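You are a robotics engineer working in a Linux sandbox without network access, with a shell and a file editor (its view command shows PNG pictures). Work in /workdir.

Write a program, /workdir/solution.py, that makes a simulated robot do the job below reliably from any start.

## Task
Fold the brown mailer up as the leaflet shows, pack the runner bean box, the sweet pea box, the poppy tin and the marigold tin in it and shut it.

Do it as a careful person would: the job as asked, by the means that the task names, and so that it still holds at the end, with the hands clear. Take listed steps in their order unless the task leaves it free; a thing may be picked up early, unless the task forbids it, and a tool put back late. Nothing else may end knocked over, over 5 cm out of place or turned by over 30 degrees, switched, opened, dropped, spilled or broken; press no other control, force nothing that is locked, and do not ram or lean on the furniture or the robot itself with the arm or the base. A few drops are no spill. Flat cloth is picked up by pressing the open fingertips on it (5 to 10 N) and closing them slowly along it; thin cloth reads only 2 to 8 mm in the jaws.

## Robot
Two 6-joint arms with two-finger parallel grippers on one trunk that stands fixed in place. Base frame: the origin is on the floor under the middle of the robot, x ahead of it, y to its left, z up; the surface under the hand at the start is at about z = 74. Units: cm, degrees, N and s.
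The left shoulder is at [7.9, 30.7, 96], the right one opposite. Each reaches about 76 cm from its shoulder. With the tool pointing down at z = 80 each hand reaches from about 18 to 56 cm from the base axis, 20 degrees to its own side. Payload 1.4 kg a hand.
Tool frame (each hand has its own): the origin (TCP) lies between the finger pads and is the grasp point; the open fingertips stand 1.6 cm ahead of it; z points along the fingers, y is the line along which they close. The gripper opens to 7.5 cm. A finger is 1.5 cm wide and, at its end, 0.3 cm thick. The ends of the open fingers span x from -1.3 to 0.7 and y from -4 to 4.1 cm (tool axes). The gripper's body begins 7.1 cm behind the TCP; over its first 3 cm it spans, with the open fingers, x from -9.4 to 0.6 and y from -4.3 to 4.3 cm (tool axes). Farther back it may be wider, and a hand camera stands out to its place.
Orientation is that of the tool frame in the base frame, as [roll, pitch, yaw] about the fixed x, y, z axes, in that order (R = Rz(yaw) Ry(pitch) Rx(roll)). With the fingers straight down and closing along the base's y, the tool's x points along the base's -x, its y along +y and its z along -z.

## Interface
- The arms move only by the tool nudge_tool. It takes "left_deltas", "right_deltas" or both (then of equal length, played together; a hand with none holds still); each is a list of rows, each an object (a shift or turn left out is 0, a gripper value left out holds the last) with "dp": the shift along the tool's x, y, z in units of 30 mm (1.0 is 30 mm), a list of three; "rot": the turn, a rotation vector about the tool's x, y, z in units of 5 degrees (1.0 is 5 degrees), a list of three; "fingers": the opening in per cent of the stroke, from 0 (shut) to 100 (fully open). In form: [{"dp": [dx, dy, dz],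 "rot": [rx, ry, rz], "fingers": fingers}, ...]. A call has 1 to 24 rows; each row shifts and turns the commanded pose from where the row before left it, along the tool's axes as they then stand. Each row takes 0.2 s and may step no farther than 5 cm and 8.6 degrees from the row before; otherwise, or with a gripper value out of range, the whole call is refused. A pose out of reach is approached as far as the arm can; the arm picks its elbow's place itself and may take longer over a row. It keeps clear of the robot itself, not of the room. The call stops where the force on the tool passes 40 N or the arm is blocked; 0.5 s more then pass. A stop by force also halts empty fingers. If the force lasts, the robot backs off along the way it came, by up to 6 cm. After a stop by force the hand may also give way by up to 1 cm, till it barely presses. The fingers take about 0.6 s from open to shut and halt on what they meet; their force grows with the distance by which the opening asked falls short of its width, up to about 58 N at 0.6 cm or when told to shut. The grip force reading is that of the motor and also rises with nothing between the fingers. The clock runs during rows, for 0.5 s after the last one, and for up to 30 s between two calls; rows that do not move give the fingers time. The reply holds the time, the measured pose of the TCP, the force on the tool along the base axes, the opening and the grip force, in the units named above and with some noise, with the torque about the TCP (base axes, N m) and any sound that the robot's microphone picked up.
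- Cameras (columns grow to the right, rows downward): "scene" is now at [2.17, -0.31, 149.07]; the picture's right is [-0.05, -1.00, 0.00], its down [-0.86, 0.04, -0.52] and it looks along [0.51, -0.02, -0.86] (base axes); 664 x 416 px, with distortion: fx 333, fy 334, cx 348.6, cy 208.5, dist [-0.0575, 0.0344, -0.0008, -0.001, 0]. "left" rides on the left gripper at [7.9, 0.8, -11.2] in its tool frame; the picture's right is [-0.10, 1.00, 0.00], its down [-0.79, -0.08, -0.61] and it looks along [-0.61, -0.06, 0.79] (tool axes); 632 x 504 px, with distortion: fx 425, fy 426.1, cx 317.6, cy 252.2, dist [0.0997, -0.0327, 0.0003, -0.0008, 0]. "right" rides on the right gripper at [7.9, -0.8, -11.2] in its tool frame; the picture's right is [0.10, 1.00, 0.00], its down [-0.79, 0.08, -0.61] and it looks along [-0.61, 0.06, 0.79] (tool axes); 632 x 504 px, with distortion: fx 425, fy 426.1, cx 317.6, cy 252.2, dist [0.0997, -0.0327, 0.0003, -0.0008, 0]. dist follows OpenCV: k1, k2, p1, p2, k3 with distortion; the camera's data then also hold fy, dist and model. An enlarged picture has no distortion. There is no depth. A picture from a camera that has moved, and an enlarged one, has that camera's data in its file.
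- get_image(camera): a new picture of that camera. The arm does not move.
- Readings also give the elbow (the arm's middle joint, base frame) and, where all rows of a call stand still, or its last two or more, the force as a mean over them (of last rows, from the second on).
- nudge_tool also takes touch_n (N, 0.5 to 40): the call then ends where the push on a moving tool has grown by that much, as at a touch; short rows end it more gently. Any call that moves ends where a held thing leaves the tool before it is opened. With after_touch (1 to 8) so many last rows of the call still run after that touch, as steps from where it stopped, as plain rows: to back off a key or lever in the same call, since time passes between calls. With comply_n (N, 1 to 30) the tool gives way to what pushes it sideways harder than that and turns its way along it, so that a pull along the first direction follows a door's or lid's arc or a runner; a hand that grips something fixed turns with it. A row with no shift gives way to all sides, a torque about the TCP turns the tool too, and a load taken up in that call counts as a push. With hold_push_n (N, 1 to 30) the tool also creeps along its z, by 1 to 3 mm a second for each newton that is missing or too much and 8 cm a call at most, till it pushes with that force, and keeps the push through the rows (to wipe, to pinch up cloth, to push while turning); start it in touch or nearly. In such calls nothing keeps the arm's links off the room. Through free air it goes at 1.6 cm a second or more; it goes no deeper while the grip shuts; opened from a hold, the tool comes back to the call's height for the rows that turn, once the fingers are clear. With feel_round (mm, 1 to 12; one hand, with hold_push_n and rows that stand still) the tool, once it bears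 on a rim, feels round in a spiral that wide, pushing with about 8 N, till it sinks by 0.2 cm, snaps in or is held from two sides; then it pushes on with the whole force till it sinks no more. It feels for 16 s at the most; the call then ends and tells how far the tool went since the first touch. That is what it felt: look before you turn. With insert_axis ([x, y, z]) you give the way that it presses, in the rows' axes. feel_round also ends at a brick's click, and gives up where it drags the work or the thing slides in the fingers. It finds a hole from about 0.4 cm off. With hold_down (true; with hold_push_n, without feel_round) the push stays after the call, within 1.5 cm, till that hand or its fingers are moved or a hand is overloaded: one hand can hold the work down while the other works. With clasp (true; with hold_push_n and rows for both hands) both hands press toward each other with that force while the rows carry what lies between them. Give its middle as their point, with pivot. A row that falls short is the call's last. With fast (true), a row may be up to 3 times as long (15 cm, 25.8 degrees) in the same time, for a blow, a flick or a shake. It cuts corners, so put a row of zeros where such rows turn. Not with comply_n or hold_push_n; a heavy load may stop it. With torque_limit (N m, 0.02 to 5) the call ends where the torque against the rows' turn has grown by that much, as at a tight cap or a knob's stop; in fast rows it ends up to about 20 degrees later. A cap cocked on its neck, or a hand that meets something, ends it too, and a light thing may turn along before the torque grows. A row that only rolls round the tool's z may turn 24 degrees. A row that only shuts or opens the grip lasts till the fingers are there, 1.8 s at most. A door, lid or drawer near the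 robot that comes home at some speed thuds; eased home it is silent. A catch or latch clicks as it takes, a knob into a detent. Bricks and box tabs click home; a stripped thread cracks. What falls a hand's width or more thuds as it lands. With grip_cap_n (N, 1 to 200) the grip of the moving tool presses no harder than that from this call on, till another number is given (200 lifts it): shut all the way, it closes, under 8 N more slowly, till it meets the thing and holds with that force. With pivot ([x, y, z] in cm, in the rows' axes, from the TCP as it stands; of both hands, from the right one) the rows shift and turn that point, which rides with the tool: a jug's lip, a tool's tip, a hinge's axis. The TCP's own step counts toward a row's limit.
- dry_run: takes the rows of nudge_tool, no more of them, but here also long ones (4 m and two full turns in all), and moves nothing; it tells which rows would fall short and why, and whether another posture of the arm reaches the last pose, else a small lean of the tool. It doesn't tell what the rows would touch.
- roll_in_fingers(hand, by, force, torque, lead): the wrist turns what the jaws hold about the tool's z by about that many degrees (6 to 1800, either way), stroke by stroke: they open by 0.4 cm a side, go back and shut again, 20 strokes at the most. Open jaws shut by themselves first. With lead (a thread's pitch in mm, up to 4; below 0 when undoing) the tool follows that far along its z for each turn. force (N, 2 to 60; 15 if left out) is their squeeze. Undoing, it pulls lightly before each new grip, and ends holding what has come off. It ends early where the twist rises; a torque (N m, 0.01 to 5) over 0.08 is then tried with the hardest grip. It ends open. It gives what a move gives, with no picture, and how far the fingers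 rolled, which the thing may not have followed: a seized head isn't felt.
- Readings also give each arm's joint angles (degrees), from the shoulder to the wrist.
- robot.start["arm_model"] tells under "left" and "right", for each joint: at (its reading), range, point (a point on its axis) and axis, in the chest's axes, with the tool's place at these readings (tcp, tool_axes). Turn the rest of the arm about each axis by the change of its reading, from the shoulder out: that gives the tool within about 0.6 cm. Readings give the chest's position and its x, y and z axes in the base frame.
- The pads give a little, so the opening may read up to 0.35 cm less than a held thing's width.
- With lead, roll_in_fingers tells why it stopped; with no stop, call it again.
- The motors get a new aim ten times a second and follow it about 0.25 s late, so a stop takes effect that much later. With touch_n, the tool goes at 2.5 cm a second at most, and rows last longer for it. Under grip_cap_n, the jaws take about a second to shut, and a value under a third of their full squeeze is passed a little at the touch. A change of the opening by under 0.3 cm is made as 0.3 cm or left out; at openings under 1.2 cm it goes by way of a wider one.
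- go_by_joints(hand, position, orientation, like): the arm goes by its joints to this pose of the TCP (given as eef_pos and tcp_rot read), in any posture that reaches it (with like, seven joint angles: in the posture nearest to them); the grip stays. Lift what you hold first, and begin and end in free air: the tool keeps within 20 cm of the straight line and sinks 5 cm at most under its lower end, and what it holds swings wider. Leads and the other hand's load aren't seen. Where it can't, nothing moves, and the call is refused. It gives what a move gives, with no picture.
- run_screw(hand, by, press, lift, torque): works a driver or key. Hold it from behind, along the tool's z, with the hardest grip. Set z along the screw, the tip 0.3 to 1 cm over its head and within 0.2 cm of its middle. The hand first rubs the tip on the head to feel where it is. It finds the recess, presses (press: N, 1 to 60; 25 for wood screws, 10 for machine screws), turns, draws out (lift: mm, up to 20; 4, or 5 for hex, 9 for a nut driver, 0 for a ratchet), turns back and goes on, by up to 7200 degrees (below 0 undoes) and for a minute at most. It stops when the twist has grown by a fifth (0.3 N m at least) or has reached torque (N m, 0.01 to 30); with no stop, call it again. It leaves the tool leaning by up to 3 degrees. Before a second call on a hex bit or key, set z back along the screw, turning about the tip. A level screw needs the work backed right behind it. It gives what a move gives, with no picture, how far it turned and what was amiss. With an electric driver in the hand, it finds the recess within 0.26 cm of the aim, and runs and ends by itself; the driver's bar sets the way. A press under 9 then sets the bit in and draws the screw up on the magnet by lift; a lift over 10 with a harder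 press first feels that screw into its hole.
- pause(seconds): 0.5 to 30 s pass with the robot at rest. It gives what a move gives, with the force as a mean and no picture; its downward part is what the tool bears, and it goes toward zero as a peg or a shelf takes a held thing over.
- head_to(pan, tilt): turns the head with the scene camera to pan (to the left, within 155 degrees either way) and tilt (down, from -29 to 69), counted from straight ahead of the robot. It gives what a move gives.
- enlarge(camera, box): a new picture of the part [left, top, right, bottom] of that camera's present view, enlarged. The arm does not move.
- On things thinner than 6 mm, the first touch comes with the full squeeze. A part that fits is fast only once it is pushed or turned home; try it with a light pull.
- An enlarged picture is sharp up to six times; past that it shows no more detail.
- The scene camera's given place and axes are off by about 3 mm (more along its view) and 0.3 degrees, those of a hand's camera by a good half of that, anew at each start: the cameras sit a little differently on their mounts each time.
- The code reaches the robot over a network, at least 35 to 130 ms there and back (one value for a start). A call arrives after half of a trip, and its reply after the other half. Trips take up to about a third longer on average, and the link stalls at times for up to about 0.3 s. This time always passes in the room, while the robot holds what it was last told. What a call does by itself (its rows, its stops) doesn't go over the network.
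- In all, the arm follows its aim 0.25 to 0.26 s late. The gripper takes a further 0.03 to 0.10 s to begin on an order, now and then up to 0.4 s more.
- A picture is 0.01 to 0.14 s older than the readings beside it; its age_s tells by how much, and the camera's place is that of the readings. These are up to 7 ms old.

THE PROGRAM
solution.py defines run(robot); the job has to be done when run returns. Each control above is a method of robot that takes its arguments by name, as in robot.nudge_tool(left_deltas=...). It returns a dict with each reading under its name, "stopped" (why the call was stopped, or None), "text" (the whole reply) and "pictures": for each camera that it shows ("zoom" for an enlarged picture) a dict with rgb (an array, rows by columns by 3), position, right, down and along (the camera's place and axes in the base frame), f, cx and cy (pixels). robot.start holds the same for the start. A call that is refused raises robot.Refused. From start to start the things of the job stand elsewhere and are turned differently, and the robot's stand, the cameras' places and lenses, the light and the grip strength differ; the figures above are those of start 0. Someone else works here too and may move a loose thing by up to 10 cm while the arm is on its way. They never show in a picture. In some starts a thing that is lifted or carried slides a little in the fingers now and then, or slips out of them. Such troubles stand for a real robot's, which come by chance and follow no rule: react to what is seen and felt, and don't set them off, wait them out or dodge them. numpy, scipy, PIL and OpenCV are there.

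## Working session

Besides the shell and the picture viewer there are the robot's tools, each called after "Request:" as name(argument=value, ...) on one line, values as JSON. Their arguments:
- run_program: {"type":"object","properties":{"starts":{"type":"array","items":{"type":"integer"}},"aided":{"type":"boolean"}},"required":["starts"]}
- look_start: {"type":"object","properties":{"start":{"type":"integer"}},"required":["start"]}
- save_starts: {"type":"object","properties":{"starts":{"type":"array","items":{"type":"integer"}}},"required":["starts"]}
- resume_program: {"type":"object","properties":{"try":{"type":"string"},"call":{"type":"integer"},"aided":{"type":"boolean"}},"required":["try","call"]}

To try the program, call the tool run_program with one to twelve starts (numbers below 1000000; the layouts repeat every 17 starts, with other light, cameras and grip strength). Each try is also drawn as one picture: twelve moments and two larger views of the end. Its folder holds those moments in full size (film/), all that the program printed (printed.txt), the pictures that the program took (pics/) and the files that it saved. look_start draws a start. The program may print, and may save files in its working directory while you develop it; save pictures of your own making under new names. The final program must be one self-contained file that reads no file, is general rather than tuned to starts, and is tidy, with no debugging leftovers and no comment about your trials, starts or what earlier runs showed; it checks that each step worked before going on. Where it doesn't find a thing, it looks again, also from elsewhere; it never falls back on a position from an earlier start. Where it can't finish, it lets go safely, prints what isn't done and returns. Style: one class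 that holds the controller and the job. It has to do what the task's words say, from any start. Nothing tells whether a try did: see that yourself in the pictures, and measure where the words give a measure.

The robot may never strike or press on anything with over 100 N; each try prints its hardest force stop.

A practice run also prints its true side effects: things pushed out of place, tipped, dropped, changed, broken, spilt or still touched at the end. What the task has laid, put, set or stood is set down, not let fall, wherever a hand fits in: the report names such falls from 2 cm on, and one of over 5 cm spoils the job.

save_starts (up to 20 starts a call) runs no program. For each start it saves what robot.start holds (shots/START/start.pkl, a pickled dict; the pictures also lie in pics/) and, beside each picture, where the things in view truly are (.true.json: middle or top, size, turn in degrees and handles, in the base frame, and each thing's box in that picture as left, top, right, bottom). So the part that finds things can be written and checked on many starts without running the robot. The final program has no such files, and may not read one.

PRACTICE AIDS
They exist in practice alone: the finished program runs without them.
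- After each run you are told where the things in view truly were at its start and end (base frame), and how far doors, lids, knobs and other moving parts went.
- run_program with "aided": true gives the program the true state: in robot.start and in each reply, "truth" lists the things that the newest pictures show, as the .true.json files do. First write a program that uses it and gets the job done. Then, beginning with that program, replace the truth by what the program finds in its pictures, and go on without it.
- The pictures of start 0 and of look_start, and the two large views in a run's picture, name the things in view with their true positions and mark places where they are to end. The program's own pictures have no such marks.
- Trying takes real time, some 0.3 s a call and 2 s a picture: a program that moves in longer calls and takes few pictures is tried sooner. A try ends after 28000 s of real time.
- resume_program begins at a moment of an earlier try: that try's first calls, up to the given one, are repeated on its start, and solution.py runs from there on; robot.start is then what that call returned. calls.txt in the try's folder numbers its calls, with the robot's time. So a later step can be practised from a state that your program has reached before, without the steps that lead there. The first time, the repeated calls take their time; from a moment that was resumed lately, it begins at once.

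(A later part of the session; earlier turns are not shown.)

View /workdir/pics/s379.png

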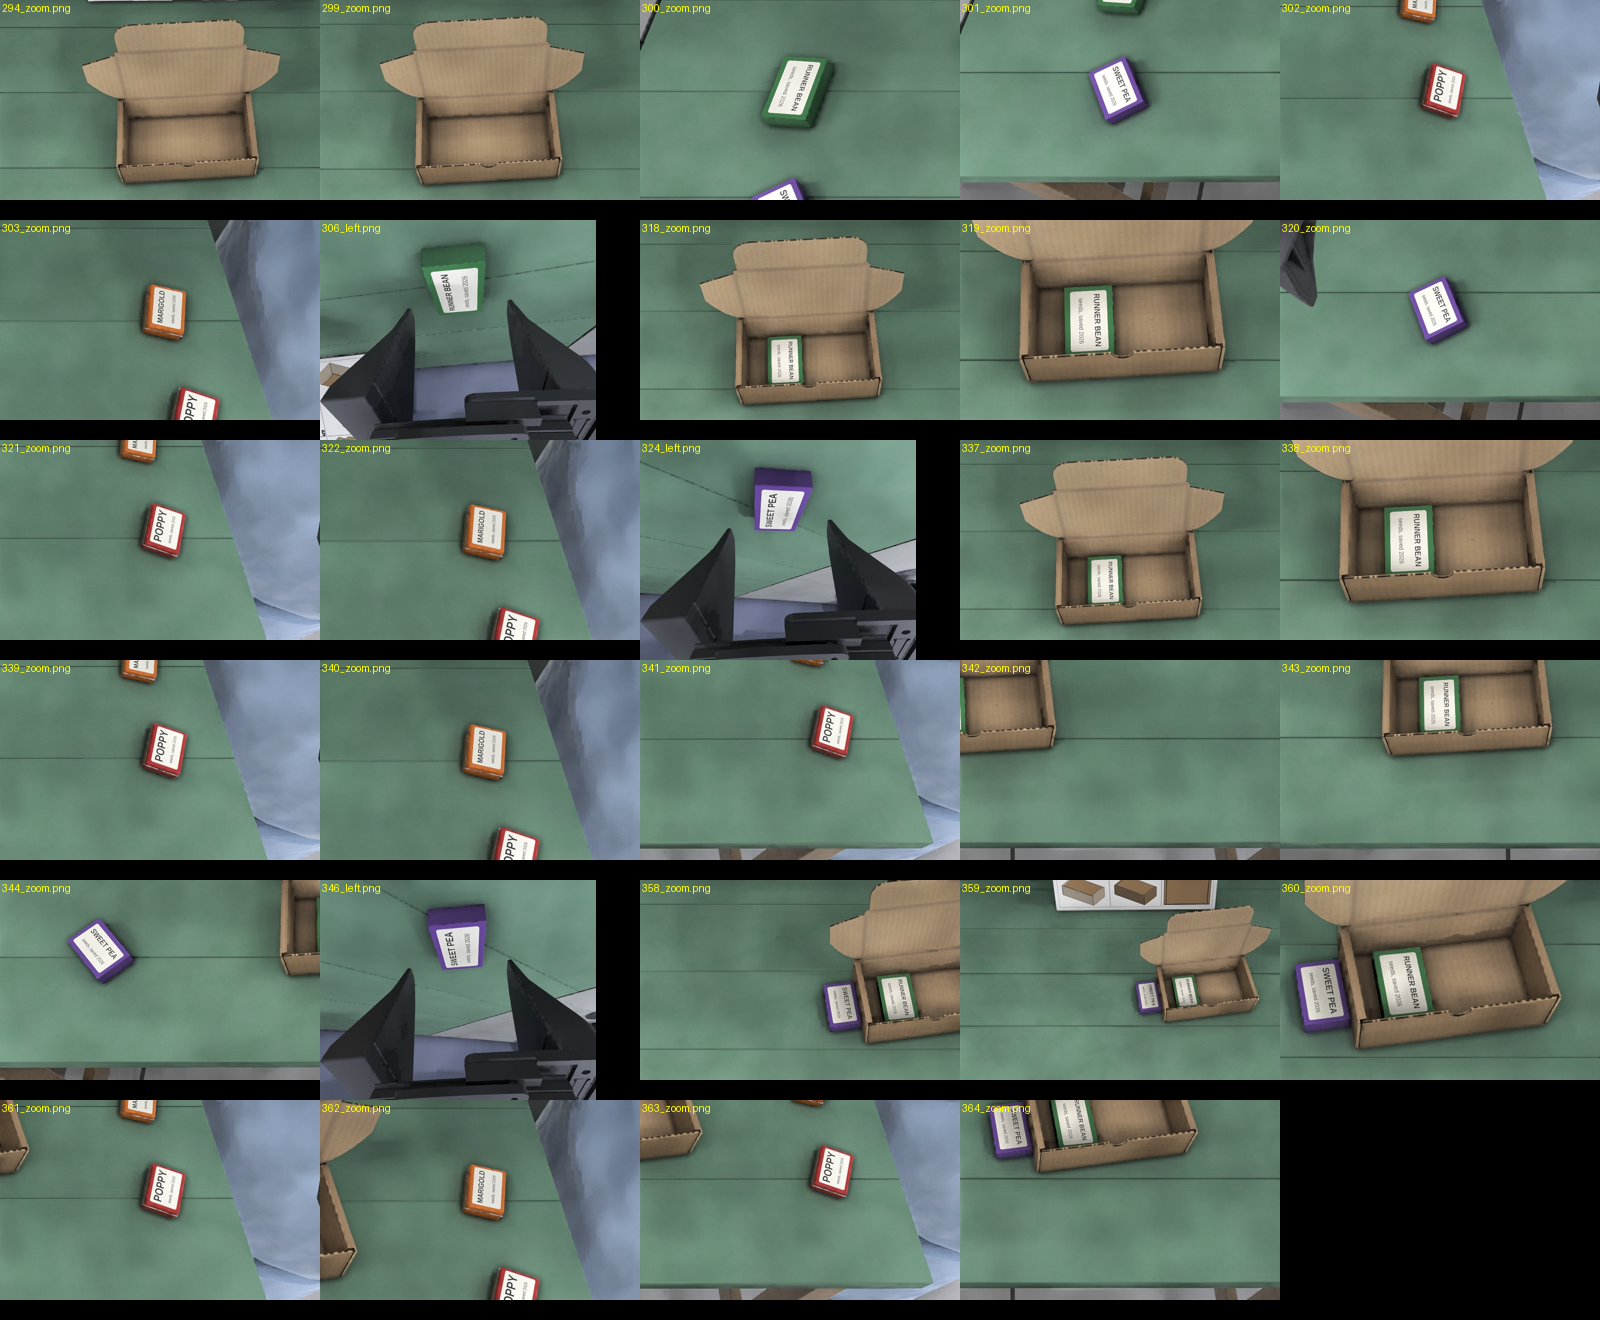

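```bash
cd /workdir && cat src/d_packs.py
```

```text
    # ----- Seeing the table and the packs -----

    def survey(self):
        """Find the table's top, and the part of it that the leaflet takes."""
        picture = self.scene()
        _, table, hue = self.colours(picture)
        level = picture["rgb"].mean(2)
        pale = (np.linalg.norm(hue - (0, 0.06), axis=2) < 0.13) | (level > 245)
        white = pale & (level > 1.25 * np.median(level[table]))
        grid = np.dstack(np.meshgrid(np.arange(10, 110, 0.5), np.arange(-80, 80, 0.5), TABLE))

        def largest(mask):
            _, labels, stats, _ = cv2.connectedComponentsWithStats(mask.astype(np.uint8))
            if stats[1:, cv2.CC_STAT_AREA].max(initial=0) < 400:
                raise Unfinished("the table and the leaflet were not made out")
            points = grid[labels == 1 + stats[1:, cv2.CC_STAT_AREA].argmax()][:, :2]
            return cv2.convexHull(points.astype(np.float32))[:, 0].astype(float)

        pixels = project(picture, grid)
        self.top = largest(cv2.morphologyEx(sample(table, pixels), cv2.MORPH_CLOSE, np.ones((3, 3))) > 0.5)
        self.leaflet = largest((sample(white, pixels) > 0.5) & (depth_in(self.top, grid) > 3))
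        self.middle = (self.top[:, 1].min() + self.top[:, 1].max()) / 4

    def pack_mask(self, picture, name):
        apart = np.linalg.norm(self.colours(picture)[2] - PACKS[name].hue, axis=2)
        mask = (apart < 0.5 * np.linalg.norm(PACKS[name].hue - TABLE_HUE)).astype(np.uint8)
        return cv2.morphologyEx(cv2.medianBlur(mask, 3), cv2.MORPH_CLOSE, np.ones((7, 7)))

    def fit_pack(self, picture, name, share=0.6):
        """The pack of this name, if the picture shows that share of its outline on the table."""
        kind, mask = PACKS[name], self.pack_mask(picture, name)
        ways = np.array([(cos(a), sin(a)) for a in range(0, 360, 10)])
        box = np.array([*product((-0.5, 0.5), (-0.5, 0.5), (0, 1))])
        length, width, height = kind.size
        contours = cv2.findContours(mask, cv2.RETR_EXTERNAL, cv2.CHAIN_APPROX_SIMPLE)[0]
        found = []
        for contour in sorted(contours, key=lambda c: -cv2.contourArea(cv2.convexHull(c)))[:3]:
            contour = contour[:, 0].astype(float)
            ray = camera_pose(picture)[1] @ np.r_[(contour.mean(0) - (picture["cx"], picture["cy"])) / picture["f"], 1]
            distance = (TABLE + 1 - picture["position"][2]) / min(ray[2], -0.01)
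            middle = picture["position"] + distance * ray
            farthest = contour[np.argmax(contour @ ways.T, axis=0)]
            whole = in_view(picture, farthest, 1)
            # The table may go on under the stand, where the head cannot see it.
            if whole.mean() < share or depth_in(self.top, (max(middle[0], STAND_FRONT + 6), middle[1])) < -1:
                continue

            def misses(x, size):
                corners = project(picture, np.r_[x[:2], TABLE] + (box * size - box * 0.15) @ turn(Z, x[2]).T)
                miss = np.max(corners @ ways.T, axis=0) - np.sum(farthest * ways, axis=1)
                return miss[whole] * distance / picture["f"]

            for size, yaw in product((kind.size, (length, height, width), (width, height, length)), (0, 60, 120)):
                fit = least_squares(misses, np.r_[middle[:2], yaw], x_scale=(1, 1, 15), args=(size,),
                                    loss="soft_l1", f_scale=0.15, max_nfev=15)
                found.append((np.abs(fit.fun).mean() + 0.05 * (size != kind.size),
                              Pack(np.r_[fit.x[:2], TABLE], turn(Z, fit.x[2]), vec(*size))))
        miss, pack = min(found, key=lambda f: f[0], default=(1, None))
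        self.dev_set(miss=miss)
        return pack if miss < 0.3 else None

    def find_packs(self, names):
        """Look for packs on the table: where they were last seen, all over it, and with the hands' cameras."""
        known = [self.packs.pop(name).foot for name in names if name in self.packs]
        (near, right), (_, left) = self.top.min(0), self.top.max(0)
        tiles = [vec(x, y, TABLE) for x in near + vec(12, 28, 44)
                 for y in np.linspace(right + 14, left - 14, 5)]
        for place in known + tiles:
            missing = [name for name in names if name not in self.packs]
            if not missing:
                break
            picture = self.scene([place], 14)
            for name in missing:
                if pack := self.fit_pack(picture, name):
                    self.packs[name] = pack
        for (x, y, z, yaw, lean, opening), (hand, side) in product(LOOKOUTS, SIDE.items()):
            missing = [name for name in names if name not in self.packs]
            if missing:
                self.log("lookout", missing)
                axes = turn(Z, -side * yaw) @ turn(Y, -lean) @ DOWN
                self.move({hand: self.way_to(hand, vec(x, -side * y, z), axes, opening) + [(None, None)]})
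                for picture, name in product((self.hand_view(hand), self.scene()), missing):
                    if name not in self.packs and (pack := self.fit_pack(picture, name)):
                        self.packs[name] = pack
                self.park()
        return all(name in self.packs for name in names)

    # ----- Handling the packs -----

    def off_packs(self, points, but=None):
        """How far the points stay from the packs on the table."""
        return min(((np.abs((points - pack.foot) @ pack.axes) - pack.size * (0.5, 0.5, 1)).max(1).min()
                    for name, pack in self.packs.items() if name != but), default=np.inf)

    def reach(self, hand, tip, axes, guess=None, opening=0, elbow=45, holding=None):
        """Joint angles if the hand gets there with ease, clear of the stand and the things."""
        hull = tip + hand_hull(opening) @ axes.T
        wrist, ends = tip + axes @ (-4.2, 0, -18.2), self.top[:, 1]
        if not ends.min() + 5 < wrist[1] < ends.max() - 5:
            return None
        if hull[12:, 2].min() < TABLE + 1 or depth_in(self.leaflet, hull).max() > -2 or off_stand(hull).min() < 2:
            return None
        u, v, w = ((hull - self.origin) @ self.axes).T
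        at_walls = (np.abs(u) < 11) & (np.abs(v) < 6.7) & (w < 7)
        at_lid = (np.abs(u) < 14.6) & (np.abs(v - 7.5) < 2.5) & (w > 5)
        if self.off_packs(hull, holding) < 0.8 or self.locked and np.any(at_walls | at_lid):
            return None
        angles, margin = self.inverse(hand, tip - axes @ TIP, axes, guess)
        bend = angles[3] - self.errors[hand][3]
        return angles if margin > 7 and angles[2] > elbow and bend < WRIST_BEND else None

    def holds_at(self, grasp, foot, heading, name):
        """The waypoint at which a grasp holds a pack that lies there; None if out of reach."""
        point = Waypoint(foot + heading @ grasp.tip, heading @ grasp.axes)
        free = all(self.reach(grasp.hand, tip, point.axes, None, 7.5, 35, name) is not None
                   for tip in (point.tip, hover(point)))
        return point if free else None

    def plan_grasp(self, name, pack, for_packing):
        """The plainest grasp of a flat pack that has not failed there, and its heading in the pack's axes."""
        if pack.size[2] > 3:
            return None
        plans = []
        for hand, quarter, lean, twist, tilt, end in product(
                HANDS, range(4), (-42, -30, -15, 0, 15, 30, 42), (0, -12, 12), (0, -9, 9), (0, 1, -1)):
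            length, width = np.roll(pack.size[:2], quarter)
            plain = lean == 30 and not (quarter % 2 or tilt or end)
            if width + abs(twist) / 12 < 6.5 and (plain or not for_packing):
                cost = (abs(lean - 30) / 12 + abs(twist) / 5 + abs(tilt) / 3 + 2 * (quarter % 2) + 3 * abs(end)
                        + np.clip(pack.foot[1] * SIDE[hand] / 4, 0, 9))
                back = end * (length / 2 - 1.6) or 0.5
                plans.append((cost, hand, 90 * quarter + twist, lean, tilt, back, width))
        for _, hand, heading, lean, tilt, back, width in sorted(plans):
            axes = turn(X, tilt) @ turn(Y, -lean) @ DOWN
            lowest = np.min(hand_hull(width)[:12] @ axes[2])
            grasp = Grasp(hand, vec(-back, 0, 0.15 * pack.size[2] - lowest), axes, width)
            point = self.holds_at(grasp, pack.foot, pack.axes @ turn(Z, heading), name)
            if point and not any(np.linalg.norm(point.tip - failed.tip) < 1
                                 and np.allclose(point.axes, failed.axes, atol=0.08) for failed in self.failed_grasps):
                self.dev_set(plan=(hand[0], heading, lean, tilt, round(back, 1)))
                return grasp, heading
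        return None

    def take(self, name, grasp, heading):
        """Look at a pack from close by and grip it. False if it is not where it was, or not held."""
        hand, pack = grasp.hand, self.packs[name]
        point = self.holds_at(grasp, pack.foot, pack.axes @ turn(Z, heading), name)
        self.failed_grasps.append(point)
        if not self.move({hand: self.way_to(hand, hover(point), point.axes, 7.5) + [(None, None)]}):
            return False
        seen = self.fit_pack(self.hand_view(hand), name, 0.4)
        if seen is None or np.any(seen.size != pack.size):
            self.log("not seen", name, self.miss)
            return False
        spin = wrap(turn_of(pack.axes.T @ seen.axes)[2], 180)
        self.log("take", name, self.plan, (seen.foot - pack.foot)[:2].round(1), round(spin))
        if np.linalg.norm(seen.foot - pack.foot) > 2 or abs(spin) > 10:
            return False
        axes = pack.axes @ turn(Z, heading + spin)
        point = Waypoint(seen.foot + axes @ grasp.tip, axes @ grasp.axes)
        if not self.move({hand: [(hover(point), point.axes), point]}, step=1.5, touch_n=18):
            return False
        self.move({hand: [(None, None, 0)]}, grip_cap_n=GENTLE_GRIP)
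        self.log("gap", self.gap(hand), self.reply[hand + "_gripper_force"], self.lag(hand).round(1))
        if self.holding(grasp):
            self.failed_grasps.clear()
        return self.holding(grasp)

    def holding(self, grasp):
        return abs(self.gap(grasp.hand) - grasp.width) < 0.6

    def set_down(self, grasp, way):
        """Carry the held pack along the waypoints and let go of it; if stopped, lower it where it is."""
        hand, last = grasp.hand, way[-1]
        carried = (self.move({hand: way[:-1]}, step=3, swing=7, carrying=True) and self.holding(grasp)
                   and self.move({hand: [last, last._replace(push=-2 * Z)]}, step=1, carrying=True))
        self.log("set down", carried, self.gap(hand), self.lag(hand).round(1))
        if self.holding(grasp) and not carried:
            tip = self.aim[hand].tip
            self.move({hand: [(np.r_[tip[:2], TABLE + grasp.tip[2]], None)]}, step=1, carrying=True, touch_n=15)
        wide = grasp.width + 0.8
        self.move({hand: [self.aim[hand]._replace(opening=wide)] * 3}, grip_cap_n=200)

    def draw_back(self, hand, distance=9):
        tip, axes = self.aim[hand][:2]
        self.move({hand: [(tip + distance * unit(Z - axes[:, 2]), None)]}, step=3)

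    def rake(self, name):
        """Hook a finger over a pack's far edge and draw it nearer, or topple it if it stands on edge."""
        pack = self.packs[name]
        hand = HANDS[int(pack.foot[1] < 0)]
        away = unit((pack.foot - self.chain[hand]["point"][0]) * (1, 1, 0))
        if pack.size[2] > 3:
            away = pack.axes[:, 1] * np.sign(pack.axes[:, 1] @ away)
        local = np.round(pack.axes.T @ away, 3)
        edge = np.sign(local) * (pack.size / 2) * np.where(np.abs(local) > 0.7, 1, -0.7)
        edge = pack.foot + pack.axes @ edge + pack.size[2] * Z
        for lean, roll in product((30, 40, 50, 58), (1, -1)):
            axes = frame(sin(lean) * away - cos(lean) * Z, roll * np.cross(Z, away))
            tip = edge + axes[:, 2] + 0.4 * Z
            if self.reach(hand, tip + Z, axes, None, 0, 33, name) is not None:
                self.log("rake", lean, roll)
                if self.move({hand: self.way_to(hand, tip + 5 * (Z - away), axes, 0) + [(tip + 1.2 * Z, None)]}):
                    self.move({hand: [(tip - k * away, None, 0, -1.5 * Z) for k in (0, 8)]}, step=1)
                return self.draw_back(hand, 6)
        raise Unfinished(f"the {name} is out of reach")

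    def draw_out(self, name):
        """Press a fingertip on a pack that lies at the foot of the stand, and drag it out."""
        pack = self.packs[name]
        tip = vec(max(pack.foot[0], STAND_FRONT + 0.3), pack.foot[1], TABLE + pack.size[2])
        for hand, lean, roll in product(HANDS[::1 if tip[1] > 0 else -1], (50, 40, 30), (1, -1)):
            axes = frame(-sin(lean) * X - cos(lean) * Z, roll * Y)
            if all(self.reach(hand, tip + k * X, axes, None, 0, 33, name) is not None for k in (0, 11)):
                self.log("draw out", hand, lean, roll, pack.foot[:2].round(1))
                self.move({hand: [(None, None, 0)] * 3})
                if self.move({hand: self.way_to(hand, tip + (8, 0, 3), axes, 0) + [(tip + 0.8 * Z, None)]}):
                    for deeper in (0, 0.4, 0.8):
                        self.move({hand: [(tip - deeper * Z, None, 0, -5 * Z)]}, step=1)
                        self.log("lag", self.lag(hand).round(2))
                        if self.lag(hand)[2] > -0.2:
                            break
                    self.move({hand: [(tip + (11, 0, -deeper), None, 0, -5 * Z)]}, step=1)
                self.move({hand: [(self.aim[hand].tip + way, None) for way in ((0, 0, 0.5), (5, 0, 3))]})
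                return
        raise Unfinished(f"the {name} is out of reach")

    def in_the_way(self, name):
        pack = self.packs[name]
        return abs(pack.foot[1] - self.middle) < (22 if self.locked else 39) or not self.plan_grasp(name, pack, True)

    def spare_place(self, name, grasp, heading):
        """Where, beside the work, this grasp can lay a pack so that it is easily taken again."""
        pack, shoulder = self.packs[name], self.chain[grasp.hand]["point"][0]
        blank = self.card_points()
        places = []
        for x, aside in product(range(30, 62, 2), range(41, 52, 2)):
            foot = vec(x, self.middle - SIDE[grasp.hand] * aside, TABLE)
            others = [np.linalg.norm(foot - other.foot) - 12.5 for other in self.packs.values() if other is not pack]
            room = min(np.linalg.norm(blank - foot, axis=1).min() - 7, depth_in(self.top, foot) - 6, *others)
            if room > 0:
                cost = abs(x - 39) / 4 - min(aside, 43) / 2 - min(room, 1.5)
                places.append((cost, np.degrees(np.arctan2(*(foot - shoulder)[1::-1])), tuple(foot)))
        for (_, bearing, foot), swing in product(sorted(places), (0, -30, 30, -60, 60, -90, 90)):
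            axes = turn(Z, bearing + swing)
            laid = Pack(vec(*foot), axes @ turn(Z, -90 * round(heading / 90)), pack.size)
            point = self.holds_at(grasp, laid.foot, axes, name)
            if point and self.plan_grasp(name, laid, True):
                return laid, point
        raise Unfinished(f"there is no room for the {name}")

    def clear_table(self):
        """Lay the packs beside the work, ready to be taken."""
        for _ in range(20):
            self.park()
            if not self.find_packs([name for name in PACKS if name not in self.packed]):
                raise Unfinished("not all the packs were found")
            waiting = [name for name in self.packs if self.in_the_way(name)]
            if not waiting:
                return
            plans = {name: self.plan_grasp(name, self.packs[name], False) for name in waiting}
            name = max(waiting, key=lambda n: (bool(plans[n]), abs(self.packs[n].foot[1])))
            if not plans[name]:
                (self.draw_out if self.packs[name].foot[0] < STAND_FRONT + 7 else self.rake)(name)
                continue
            grasp, heading = plans[name]
            laid, point = self.spare_place(name, grasp, heading)
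            self.log("stage", name, self.packs[name].foot[:2].round(), laid.foot[:2])
            if self.take(name, grasp, heading):
                hand, lift = grasp.hand, 3.2 * Z
                self.move({hand: [(self.aim[hand].tip + lift, None)]}, step=1.5, carrying=True)
                self.set_down(grasp, self.way_to(hand, point.tip + lift, point.axes) + [point])
                self.packs[name] = laid
            self.move({grasp.hand: [(None, None, 7.5)] * 2}, grip_cap_n=200)
            self.draw_back(grasp.hand)
        raise Unfinished("the packs could not be laid aside")
```

```bash
cd /workdir && cat src/f_fold.py
```

```text
    # ----- Folding: the front and back walls -----

    def tool(self, toward_u, toward_v, camera_side=(0, -1)):
        """Tool axes with the fingers down, but tilted by these angles toward +u and +v."""
        slope = np.tan(np.radians([toward_u, toward_v]))
        return self.axes @ frame(np.r_[slope, -1], vec(*camera_side, 0))

    def on(self, panel, u, v, angles, axes=None, opening=None, press=0.0, shove=0.0, off=0.4):
        """A waypoint on a panel's outer face, at the place that is (u, v) in the flat blank.

        The panel is pressed the way that it folds, and shoved toward its crease.
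        """
        rotation, shift = folded({**self.angles, "floor": 0, **angles})[panel]
        push = rotation @ np.r_[-shove * vec(*PANELS[panel].way), press]
        return Waypoint(self.at(*(rotation @ vec(u, v, -off) + shift)), axes, opening, self.axes @ push)

    @staticmethod
    def by_pad(point, outward):
        """The same waypoint for the pad of one open finger: the one on the outward side."""
        across = point.axes[:, 1] * np.sign(point.axes[:, 1] @ outward)
        return point._replace(tip=point.tip - across * point.opening / 2)

    def pinning(self, u, v, axes, force):
        """Waypoints that come down on flat card and pin it to the table."""
        return [(self.at(u, v, 1.6), axes, 0), (self.at(u, v, 0.5), axes, 0, -force * Z)]

    def lift_edge(self, hand, edge, angles, shove, leeway):
        """Swing flat card up by the friction of a pad on its edge; anew and harder if it slips off.

        It has slipped if the hand gives in to more than the leeway's share of its own push.
        """
        for shove in shove + np.arange(4):
            self.go({hand: [edge(5, 1.2), edge(0, 1, -3)]})
            self.go({hand: [edge(0, 0, -4, shove), edge(0, 0, -2, shove), edge(0, 0, -2, shove)]}, step=1)
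            self.go({hand: [edge(a, 0, min(a / 4, 2.5), shove) for a in angles]}, step=1)
            give = self.tip(hand, self.command[hand])[0] - self.aim[hand].tip
            self.st("lift %d lag %.2f" % (shove, self.lag(hand) @ give / (give @ give)), hand)
            if self.lag(hand) @ give < leeway * give @ give:
                return self.go({hand: [edge(0.7 * angles[-1], shove=0.4 * shove), edge(0.45 * angles[-1], 0.3),
                                       edge(0.45 * angles[-1], 3)]}, step=1.5)
            self.go({hand: [edge(angles[-1], 2)]})
        raise Interrupted("the card slipped off the finger")

    def raise_walls(self):
        """With the lid to one side: crease the front and back walls so that they stay up."""
        rear, fore = HANDS if self.axes[1, 1] > 0 else HANDS[::-1]
        near = -np.sign(self.axes[0, 0])
        u = 3 * near * (1 if self.origin[0] > 35.5 else -1)

        def lean(angle):
            return frame(vec(0, -near * sin(angle), -cos(angle)), -X)

        def swung(angle, radius):
            return self.at(u, 5.65 + radius * cos(angle), radius * sin(angle))

        def edge(angle, beyond=0.0, lift=0.0, shove=0.0):
            push = self.axes @ turn(X, -angle) @ vec(0, shove, lift)
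            point = Waypoint(swung(180 - angle, 17.1 + beyond), self.tool(0, 5, (near, 0)), 7.5, push)
            return self.by_pad(point, -self.axes[:, 1])

        def front(angle, press=0.0, shove=0.0, off=0.4):
            return self.on("front", u, -10.15, {"front": angle}, lean(54 + angle / 12), 0, press, shove, off)

        def back(angle, press=0.0, off=0.4):
            return self.on("back", u, 11.4, {"back": angle}, lean(-56), 0, press, off=off)

        rest = max(self.angles["back"], 6)
        if self.angles["front"] < 14:
            # A little fold in the back crease leaves both ends of the blank off the table.
            self.go({rear: self.way_to(rear, self.at(u, 7.5, 8), lean(-50), 0) + self.pinning(u, 7.5, lean(-50), 18),
                     fore: self.way_to(fore, *edge(25, 3)[:3])})
            self.lift_edge(fore, edge, (3, 8, 16, 26, 35), 12, 0.55)
            self.st("rocked")
            to_floor = [(self.at(u, 7.5, 0.5), None), (self.at(u, 7, 3), lean(-34)), (self.at(u, 0, 3), None)]
        else:
            self.go({rear: self.way_to(rear, self.at(u, 1, 9), lean(-34), 0),
                     fore: self.way_to(fore, self.at(u, -17, 9), lean(8), 0)})
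            to_floor = [(self.at(u, 0, 3), None)]
        # The shut fingers slide under the front wall and fold it over.
        self.go({fore: [(self.at(u, -16, 7), lean(8), 0), (self.at(u, -15, 3), lean(54)),
                        (self.at(u, -13, 0.65), None)]})
        self.st("ramp", fore)
        self.go({fore: [(self.at(u, -9.6, 0.65), None)]}, step=1.2)
        self.go({rear: to_floor})
        self.go({rear: [(self.at(u, 0, 0.5), None, 0, -18 * Z)]}, step=1)
        fold = [front(a, 6.5) for a in (15, 30, 50, 70, 90, 110, 125, 138)]
        for _ in range(3):
            self.go({fore: fold}, step=1.5)
            self.go({fore: [front(144, 9), front(145, 12, 5)]})
            self.st("front over", fore)
            if self.tip(fore)[0][2] > TABLE + 1.9:
                break
            # Near the crease the finger lacks leverage: it lets the wall up and sets on anew.
            fold = [front(a, off=0.5) for a in (135, 110, 80, 60)] + [front(a, a / 10 - 7) for a in (80, 110, 125, 138)]
        if self.tip(fore)[0][2] < TABLE + 1.1:
            raise Interrupted("the front wall was missed")
        # The folded front wall pins the mailer while the other hand goes round behind the lid.
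        low = max(rest - 12, 0)
        self.go({rear: [(self.at(u, 0.3, 0.5), None), (self.at(u, 3, 6), None), (swung(rest + 12, 25.5), None),
                        (swung(low + 7, 25), lean(-56)), (swung(low + 1.5, 23.7), None)]})
        self.st("ramp", rear)
        self.go({rear: [(swung(low + 1.8, 21), None), (swung(low + 3, 20), None)]}, step=1.2)
        self.go({rear: [(swung(a, radius), lean(-tilt)) for a, radius, tilt in (
            (10, 20, 58), (20, 19.8, 64), (30, 19.5, 68), (40, 18.5, 68), (50, 16, 68), (58, 13, 66), (67, 10, 62),
            (78, 7, 58)) if a > low] + [back(a, 5.5) for a in (100, 120, 132, 142)]}, step=2)
        self.st("back over", rear, fore)
        self.go({fore: [front(145, 11, 3)], rear: [back(146, 8)]})
        for _ in range(2):
            self.robot.pause(seconds=22)
        self.st("pressed", rear, fore)
        self.go({fore: [front(140, 8, 4)], rear: [back(a, off=0.5) for a in (135, 110, 85, 55)]
                 + [(self.at(u, 17, 5), lean(-50))]}, step=1.5)
        self.go({fore: [front(a, off=0.5) for a in (135, 110, 80, 55)] + [(self.at(u, -14, 6), lean(40))]}, step=2)
        # As it springs back, the front wall pushes the mailer off the finger.
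        self.origin, self.axes = self.at(0, 2), self.axes @ turn(Z, 1.5 * u)
        self.angles.update(floor=0, front=86, back=83)

    def carry_plan(self, origin, yaw):
        """The hand and the waypoints that take the mailer by its front wall farthest toward a pose."""
        spin = wrap(yaw - turn_of(self.axes)[2])
        wall, _ = folded(self.angles)["front"]
        card, plans = KDTree(self.card_points()), []
        for hand, u, side, lean in product(HANDS, (-6, -3, 3, 6), (1, -1), (-25, 0, 25)):
            if (self.chain[hand]["point"][0] - self.origin) @ self.axes[:, 1] > -5:
                continue
            axes = self.axes @ wall @ turn(Z, lean) @ frame(Y, side * X)
            tip = self.on("front", u, -8.6, {}, off=0).tip
            way, angles = [], self.reach(hand, tip - 3 * axes[:, 2], axes)
            for part in np.linspace(0, 1, 9):
                swing, place = turn(Z, part * spin), self.origin + part * (origin - self.origin)
                pose = place + swing @ (tip - self.origin), swing @ axes
                if angles is None or (angles := self.reach(hand, *pose, angles)) is None:
                    break
                centres, radii = (balls[-9:] for balls in self.arm_balls(hand, angles, 0))
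                if np.min(card.query(self.origin + (centres - place) @ swing)[0] - radii) < 1.2:
                    break
                way.append(Waypoint(*pose))
                cost = abs(u) + abs(lean) / 5 + way[0].tip[1] * SIDE[hand] - 50 * len(way)
                plans.append((cost, hand, way[:], place, swing @ self.axes))
        if not plans:
            raise Unfinished("the front wall is out of reach")
        return min(plans, key=lambda plan: plan[0])[1:]

    def facing_place(self):
        """Where the mailer is to stand while its front wall faces the robot."""
        return vec(min(max(40.3, self.top[:, 0].min() + 8), self.farthest() - 0.9), self.middle, TABLE)

    def farthest(self):
        """How far out the mailer may stand and leave the wrists room in front of the leaflet."""
        return max(self.leaflet[:, 0].min() - 19, 39.8)

    def is_facing(self, slack=1.0):
        return (np.linalg.norm(self.origin - self.facing_place()) < 2 * slack
                and STAND_FRONT + 22 < self.origin[0] < self.farthest() + (slack - 1) / 2
                and abs(wrap(turn_of(self.axes)[2] + 90)) < 6 * slack)

    def carry(self):
        """Take the mailer by its front wall and turn it to face the robot, as far as one grip goes."""
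        hand, way, origin, axes = self.carry_plan(self.facing_place(), -90)
        first, last = way[0], way[-1]
        self.log("carry", hand, len(way))
        self.go({hand: self.way_to(hand, first.tip - 7 * first.axes[:, 2], first.axes, 4) + [first]})
        self.st("astride", hand)
        self.go({hand: [(None, None, 0)]}, grip_cap_n=20)
        self.st("gripped %.2f %.0f" % (self.gap(hand), self.reply[hand + "_gripper_force"]), hand)
        if self.gap(hand) < 0.1:
            self.angles["front"] = 86
            raise Interrupted("the front wall is not between the fingers")
        self.go({hand: [(point.tip + 0.4 * Z, point.axes) for point in way] + [last]}, step=2, swing=5)
        self.origin, self.axes = origin, axes
        self.st("carried %.2f %.0f" % (self.gap(hand), self.reply[hand + "_gripper_force"]), hand)
        self.go({hand: [(None, None, 3), (None, None, 3), (last.tip - 7 * last.axes[:, 2], None)]},
                grip_cap_n=200)

    # ----- Folding: the ears and the sides -----

    def pin_floor(self, hand, u, force, v=-0.7):
        """Reach into the mailer and pin its floor."""
        axes = self.tool(-30 * SIDE[hand], 27)
        inside = self.at(u, -0.7, 1.6)
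        self.go({hand: self.way_to(hand, inside - 10 * axes[:, 2], axes, 0) + [(inside, axes)]
                 + self.pinning(u, v, axes, force)})
        if self.reply[hand + "_ft_force"][2] > 25:
            self.go({hand: [self.aim[hand]._replace(push=-force * 23 / self.reply[hand + "_ft_force"][2] * Z)]})

    def unpin(self, hand):
        tip, axes = self.aim[hand][:2]
        inside = self.at((tip - self.origin) @ self.axes[:, 0], -0.7, 1.6)
        self.go({hand: [(tip, axes), (tip + Z, axes), (inside, axes), (inside - 11 * axes[:, 2], axes)]})

    def ears_out(self, hand):
        return [ear for ear in ("back", "front") if self.angles[f"{hand} {ear} ear"] < 87]

    def fold_ears(self, hand):
        """Bend the ears of one side well past square, so that they stay turned in.

        The pinning hand leans the front wall out a little, which keeps its ear off the floor.
        """
        side, other = SIDE[hand], OTHER[hand]
        # The ear's angle, and how far the hand leans out, leans to the robot and is rolled there.
        leans = {"back": ([0, 60, 90, 145], [50, 45, 40, 25], [14, 18, 28, 38], [0, 0, 0, 0]),
                 "front": ([0, 60, 90, 145], [15, 30, 35, 38], [22, 16, 10, 0], [2.4, 0.9, 0.3, 0])}
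        self.face_robot()
        self.pin_floor(other, -2 * side, 16, -2.4 if self.angles["front"] > 80 else -0.7)
        self.angles["front"] = min(self.angles["front"], 80)
        self.st("pinned", other)
        for ear in self.ears_out(hand):
            name, (stages, out, back, aside) = f"{hand} {ear} ear", leans[ear]
            v, most, outside = (7.8, 157, 19) if ear == "back" else (-7.8, 144, 13.8)
            start = self.angles[name]
            clear = -3 * self.axes @ unit(folded(self.angles)[name][0][:, 2] * (1, 1, 0))

            def behind(angle, press=0.0, u=13.8):
                axes = self.tool(-side * np.interp(angle, stages, out), np.interp(angle, stages, back),
                                 (side * np.interp(angle, stages, aside), -1))
                return self.on(name, side * u, v, {name: angle}, axes, 0, press)

            first = behind(start, u=outside)
            self.go({hand: self.way_to(hand, first.tip + clear + 8 * Z, first.axes, 0)
                     + [(first.tip + clear, None), (behind(start).tip + clear, None)]})
            self.st("behind", hand)
            self.angles[name] = 45
            self.go({hand: [behind(a, np.clip(a / 10, 0, 2.3)) for a in (start, 25, 50, 75, 100, 120, 140, most)
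                            if a >= start]}, step=1.5)
            self.st(name, hand)
            if side * self.lag(hand) @ self.axes[:, 0] < 1.5:
                self.angles[name] = 95
                self.robot.pause(seconds=14)
            self.go({hand: [behind(a) for a in (135, 115, 95, 65)]}, step=1)
            self.go({hand: [(self.at(side * 16, np.sign(v) * 3, 7), None)]})
        self.unpin(other)

    def square_walls(self, hand):
        """Nudge the back and front walls upright, from where folding the ears has left them."""
        side = SIDE[hand]

        def back(angle, press=0.0, u=8.3):
            return self.on("back", side * u, 9.4, {"back": angle}, self.tool(-66 * side, 18), 0, press, off=1.1)

        def front(angle, press=0.0):
            return self.on("front", side * 4, -9.6, {"front": angle}, self.tool(-25 * side, 18, (side, -1)), 0, press)

        wide = 1.2 * self.axes[:, 1]
        self.go({hand: self.way_to(hand, self.at(side * 19, 3, 7), back(0).axes, 0)
                 + [(back(50, u=16).tip + wide, None), (back(50).tip + wide, None)]})
        self.go({hand: [back(70), back(92, 3.5)]}, step=1)
        self.go({hand: [back(90), back(70)]}, step=0.5)
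        self.go({hand: [back(65, u=16), (self.at(side * 17, -4, 9), front(0).axes), (front(45).tip + 7 * Z, None),
                        front(45)]})
        self.go({hand: [front(70), front(91, 2)]}, step=1)
        self.go({hand: [front(70)]}, step=0.6)
        self.go({hand: [(front(55).tip + 8 * Z, None)]})
        self.angles.update(front=85, back=85)
        self.st("square")

    def bend(self, hand):
        """How far a side's inner wall is bent from its outer wall."""
        return self.angles[hand + " top"] + self.angles[hand + " inner"]

    def on_inner(self, hand, outer, bend, u, *more, **named):
        """A waypoint on a side's inner wall, with the outer wall up and the two bent so far."""
        angles = {f"{hand} outer": outer, f"{hand} top": bend / 2, f"{hand} inner": bend / 2}
        return self.on(f"{hand} inner", SIDE[hand] * u, 0, angles, *more, **named)

    def curl_side(self, hand):
        """Bend the end of a side's flat strip up a little, and slide the shut fingers under it."""
        side = SIDE[hand]

        def edge(bend, beyond=0.0, lift=0.0, shove=0.0):
            point = self.on_inner(hand, 0, bend, 22.1 + beyond, self.tool(-12 * side, 3), 2.8, lift, shove, off=0.14)
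            return self.by_pad(point, side * self.axes[:, 0])

        beyond = Waypoint(self.at(side * 25, 0, 6), self.tool(-54 * side, 10), 0)
        if self.bend(hand) < 18:
            self.go({hand: self.way_to(hand, *edge(50, 4)[:3])})
            self.lift_edge(hand, edge, (5, 12, 25, 40, 54, 66), 8, 0.85)
            way = [(beyond.tip, None), beyond]
        else:
            way = self.way_to(hand, *beyond[:3])
        self.go({hand: way + [(self.at(side * 23.6, 0, 0.75), None)]})
        self.st("ramp", hand)
        self.go({hand: [(self.at(side * 21.3, 0, 0.75), None), (self.at(side * 20.1, 0, 1.1), None)]}, step=0.8)

    def roll_side(self, hand):
        """Stand a side's outer wall up against the ears, and turn its inner wall in over them."""
        side, outer, bend = SIDE[hand], self.angles[hand + " outer"], max(self.bend(hand), 35)

        def behind(outer, bend, lean, opening, press=0.0, u=19.8, off=0.2):
            point = self.on_inner(hand, outer, bend, u, self.tool(-side * lean, 22), opening, press, off=off)
            return self.by_pad(point, -side * self.axes[:, 0])

        rise = [(a, bend, lean, opening) for a, lean, opening in (
            (0, 48, 0), (15, 45, 1.5), (40, 38, 5), (65, 33, 7.5), (90, 30, 7.5)) if a > outer - 15]
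        if outer < 15:
            self.curl_side(hand)
        else:
            self.go({hand: self.way_to(hand, *behind(outer, bend, *rise[0][2:], off=2.5)[:3])})
        self.go({hand: [behind(*stage, 2) for stage in rise]}, step=0.8)
        self.st("up", hand)
        self.go({OTHER[hand]: [self.aim[OTHER[hand]]._replace(push=-13 * Z)],
                 hand: [behind(90, *stage) for stage in (
                     (60, 30, 7.5, 4), (90, 22, 7.5, 3.5, 20.3), (115, 14, 7, 3.5, 20.6)) if stage[0] > bend - 25]},
                step=1)
        self.st("over", hand)

    def gather_side(self, hand):
        """Come astride a side that has sprung back curled, stand it up and turn its inner wall down."""
        side, name = SIDE[hand], hand + " outer"

        def astride(outer, lean, opening, press=0.0, off=0.2):
            point = self.on(name, side * 15, 0, {name: outer}, self.tool(-side * lean, 22), opening, press, off=off)
            return self.by_pad(point, side * self.axes[:, 0])

        first = astride(self.angles[name], 42, 7.5, off=0.6)
        self.go({hand: self.way_to(hand, first.tip - 5 * first.axes[:, 2], first.axes, 7.5) + [first]})
        self.st("astride", hand)
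        for stage in ((70, 38, 7.5, 2), (90, 35, 7.5, 3.5), (90, 30, 4.4, 3.5), (90, 12, 4.4, 3.5), (90, 0, 4.4, 3)):
            self.go({hand: [astride(*stage)]}, step=0.8)
            self.st(str(stage), hand)

    def seat_tabs(self, hand):
        """A hard pinch brings a side's tabs over their slots, and under a light one they can be pushed in.

        The gripper often sticks between the two, so its force is checked.
        """
        pinch = Waypoint(self.at(SIDE[hand] * 9.6, 0, 2.1), self.tool(0, 22), 0)
        for _ in range(14):
            self.move({hand: [pinch._replace(opening=1.7)] * 2}, step=0.5)
            for cap in (200, 5):
                self.move({hand: [pinch] * 3}, grip_cap_n=cap)
            self.sl("pinched", hand)
            if not 0.6 < self.gap(hand) < 1.6:
                raise Interrupted("the side wall is not between the fingers")
            for down in (9, 14, 19, 23) if self.reply[hand + "_gripper_force"] < 16 else ():
                if self.clicks < 2 and self.tip(hand)[0][2] > TABLE + 0.8:
                    self.move({hand: [pinch._replace(push=-down * Z)]})
                    self.sl("  down %d" % down, hand)
            if self.clicks >= 2:
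                break
        self.go({hand: [pinch, pinch._replace(opening=3), pinch._replace(opening=3)]}, grip_cap_n=200)

    def lock_side(self, hand):
        """Roll a side's wall over, pinch it flat and push its two tabs home in the floor."""
        self.face_robot()
        side, other, upright = SIDE[hand], OTHER[hand], self.tool(0, 22)
        self.pin_floor(other, side, 20)
        self.st("pinned", other)
        if self.angles[hand + " outer"] > 80:
            self.go({hand: self.way_to(hand, self.at(side * 8, -3, 10), upright, 7)
                     + [(self.at(side * 8, 0, 2.8), upright)]})
        else:
            if not self.locked and min(self.angles["front"], self.angles["back"]) < 82:
                self.square_walls(hand)
            (self.gather_side if self.angles[hand + " outer"] > 30 and self.bend(hand) > 70 else self.roll_side)(hand)
        self.angles.update({f"{hand} {part}": angle for part, angle in LOCKED_SIDE.items()})
        inward = -2 * side * self.axes[:, 0]
        for gap, w, down in ((4.6, 2.8, 2), (3.2, 1.6, 4), (2.3, 1.1, 4)):
            self.go({hand: [(self.at(side * (10.2 - gap / 2), 0, w), upright, gap, inward - down * Z)]}, step=0.6)
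            self.sl("gap %.1f" % gap, hand)
        # From here on the other hand only keeps the mailer from being lifted.
        self.move({other: [(self.aim[other].tip + 0.7 * Z, None)]})
        self.seat_tabs(hand)
        self.go({hand: [(self.at(side * 9.5, -3, 10), None)]})
        self.unpin(other)

    def press_side(self, hand):
        """Press a rolled side wall right down on its tabs."""
        side = SIDE[hand]
        top = Waypoint(self.at(side * 9.7, 0, 6.1), self.tool(-8 * side, 20, (side, 0)), 0)
        if self.move({hand: self.way_to(hand, top.tip + 3 * Z, top.axes, 0) + [top]}):
            self.move({hand: [top._replace(push=-down * Z) for down in (12, 22, 22, 22, 0)]})
        self.sl("pressed", hand)
        self.move({hand: [(self.aim[hand].tip + 4 * Z, None)]})
        self.look()
```

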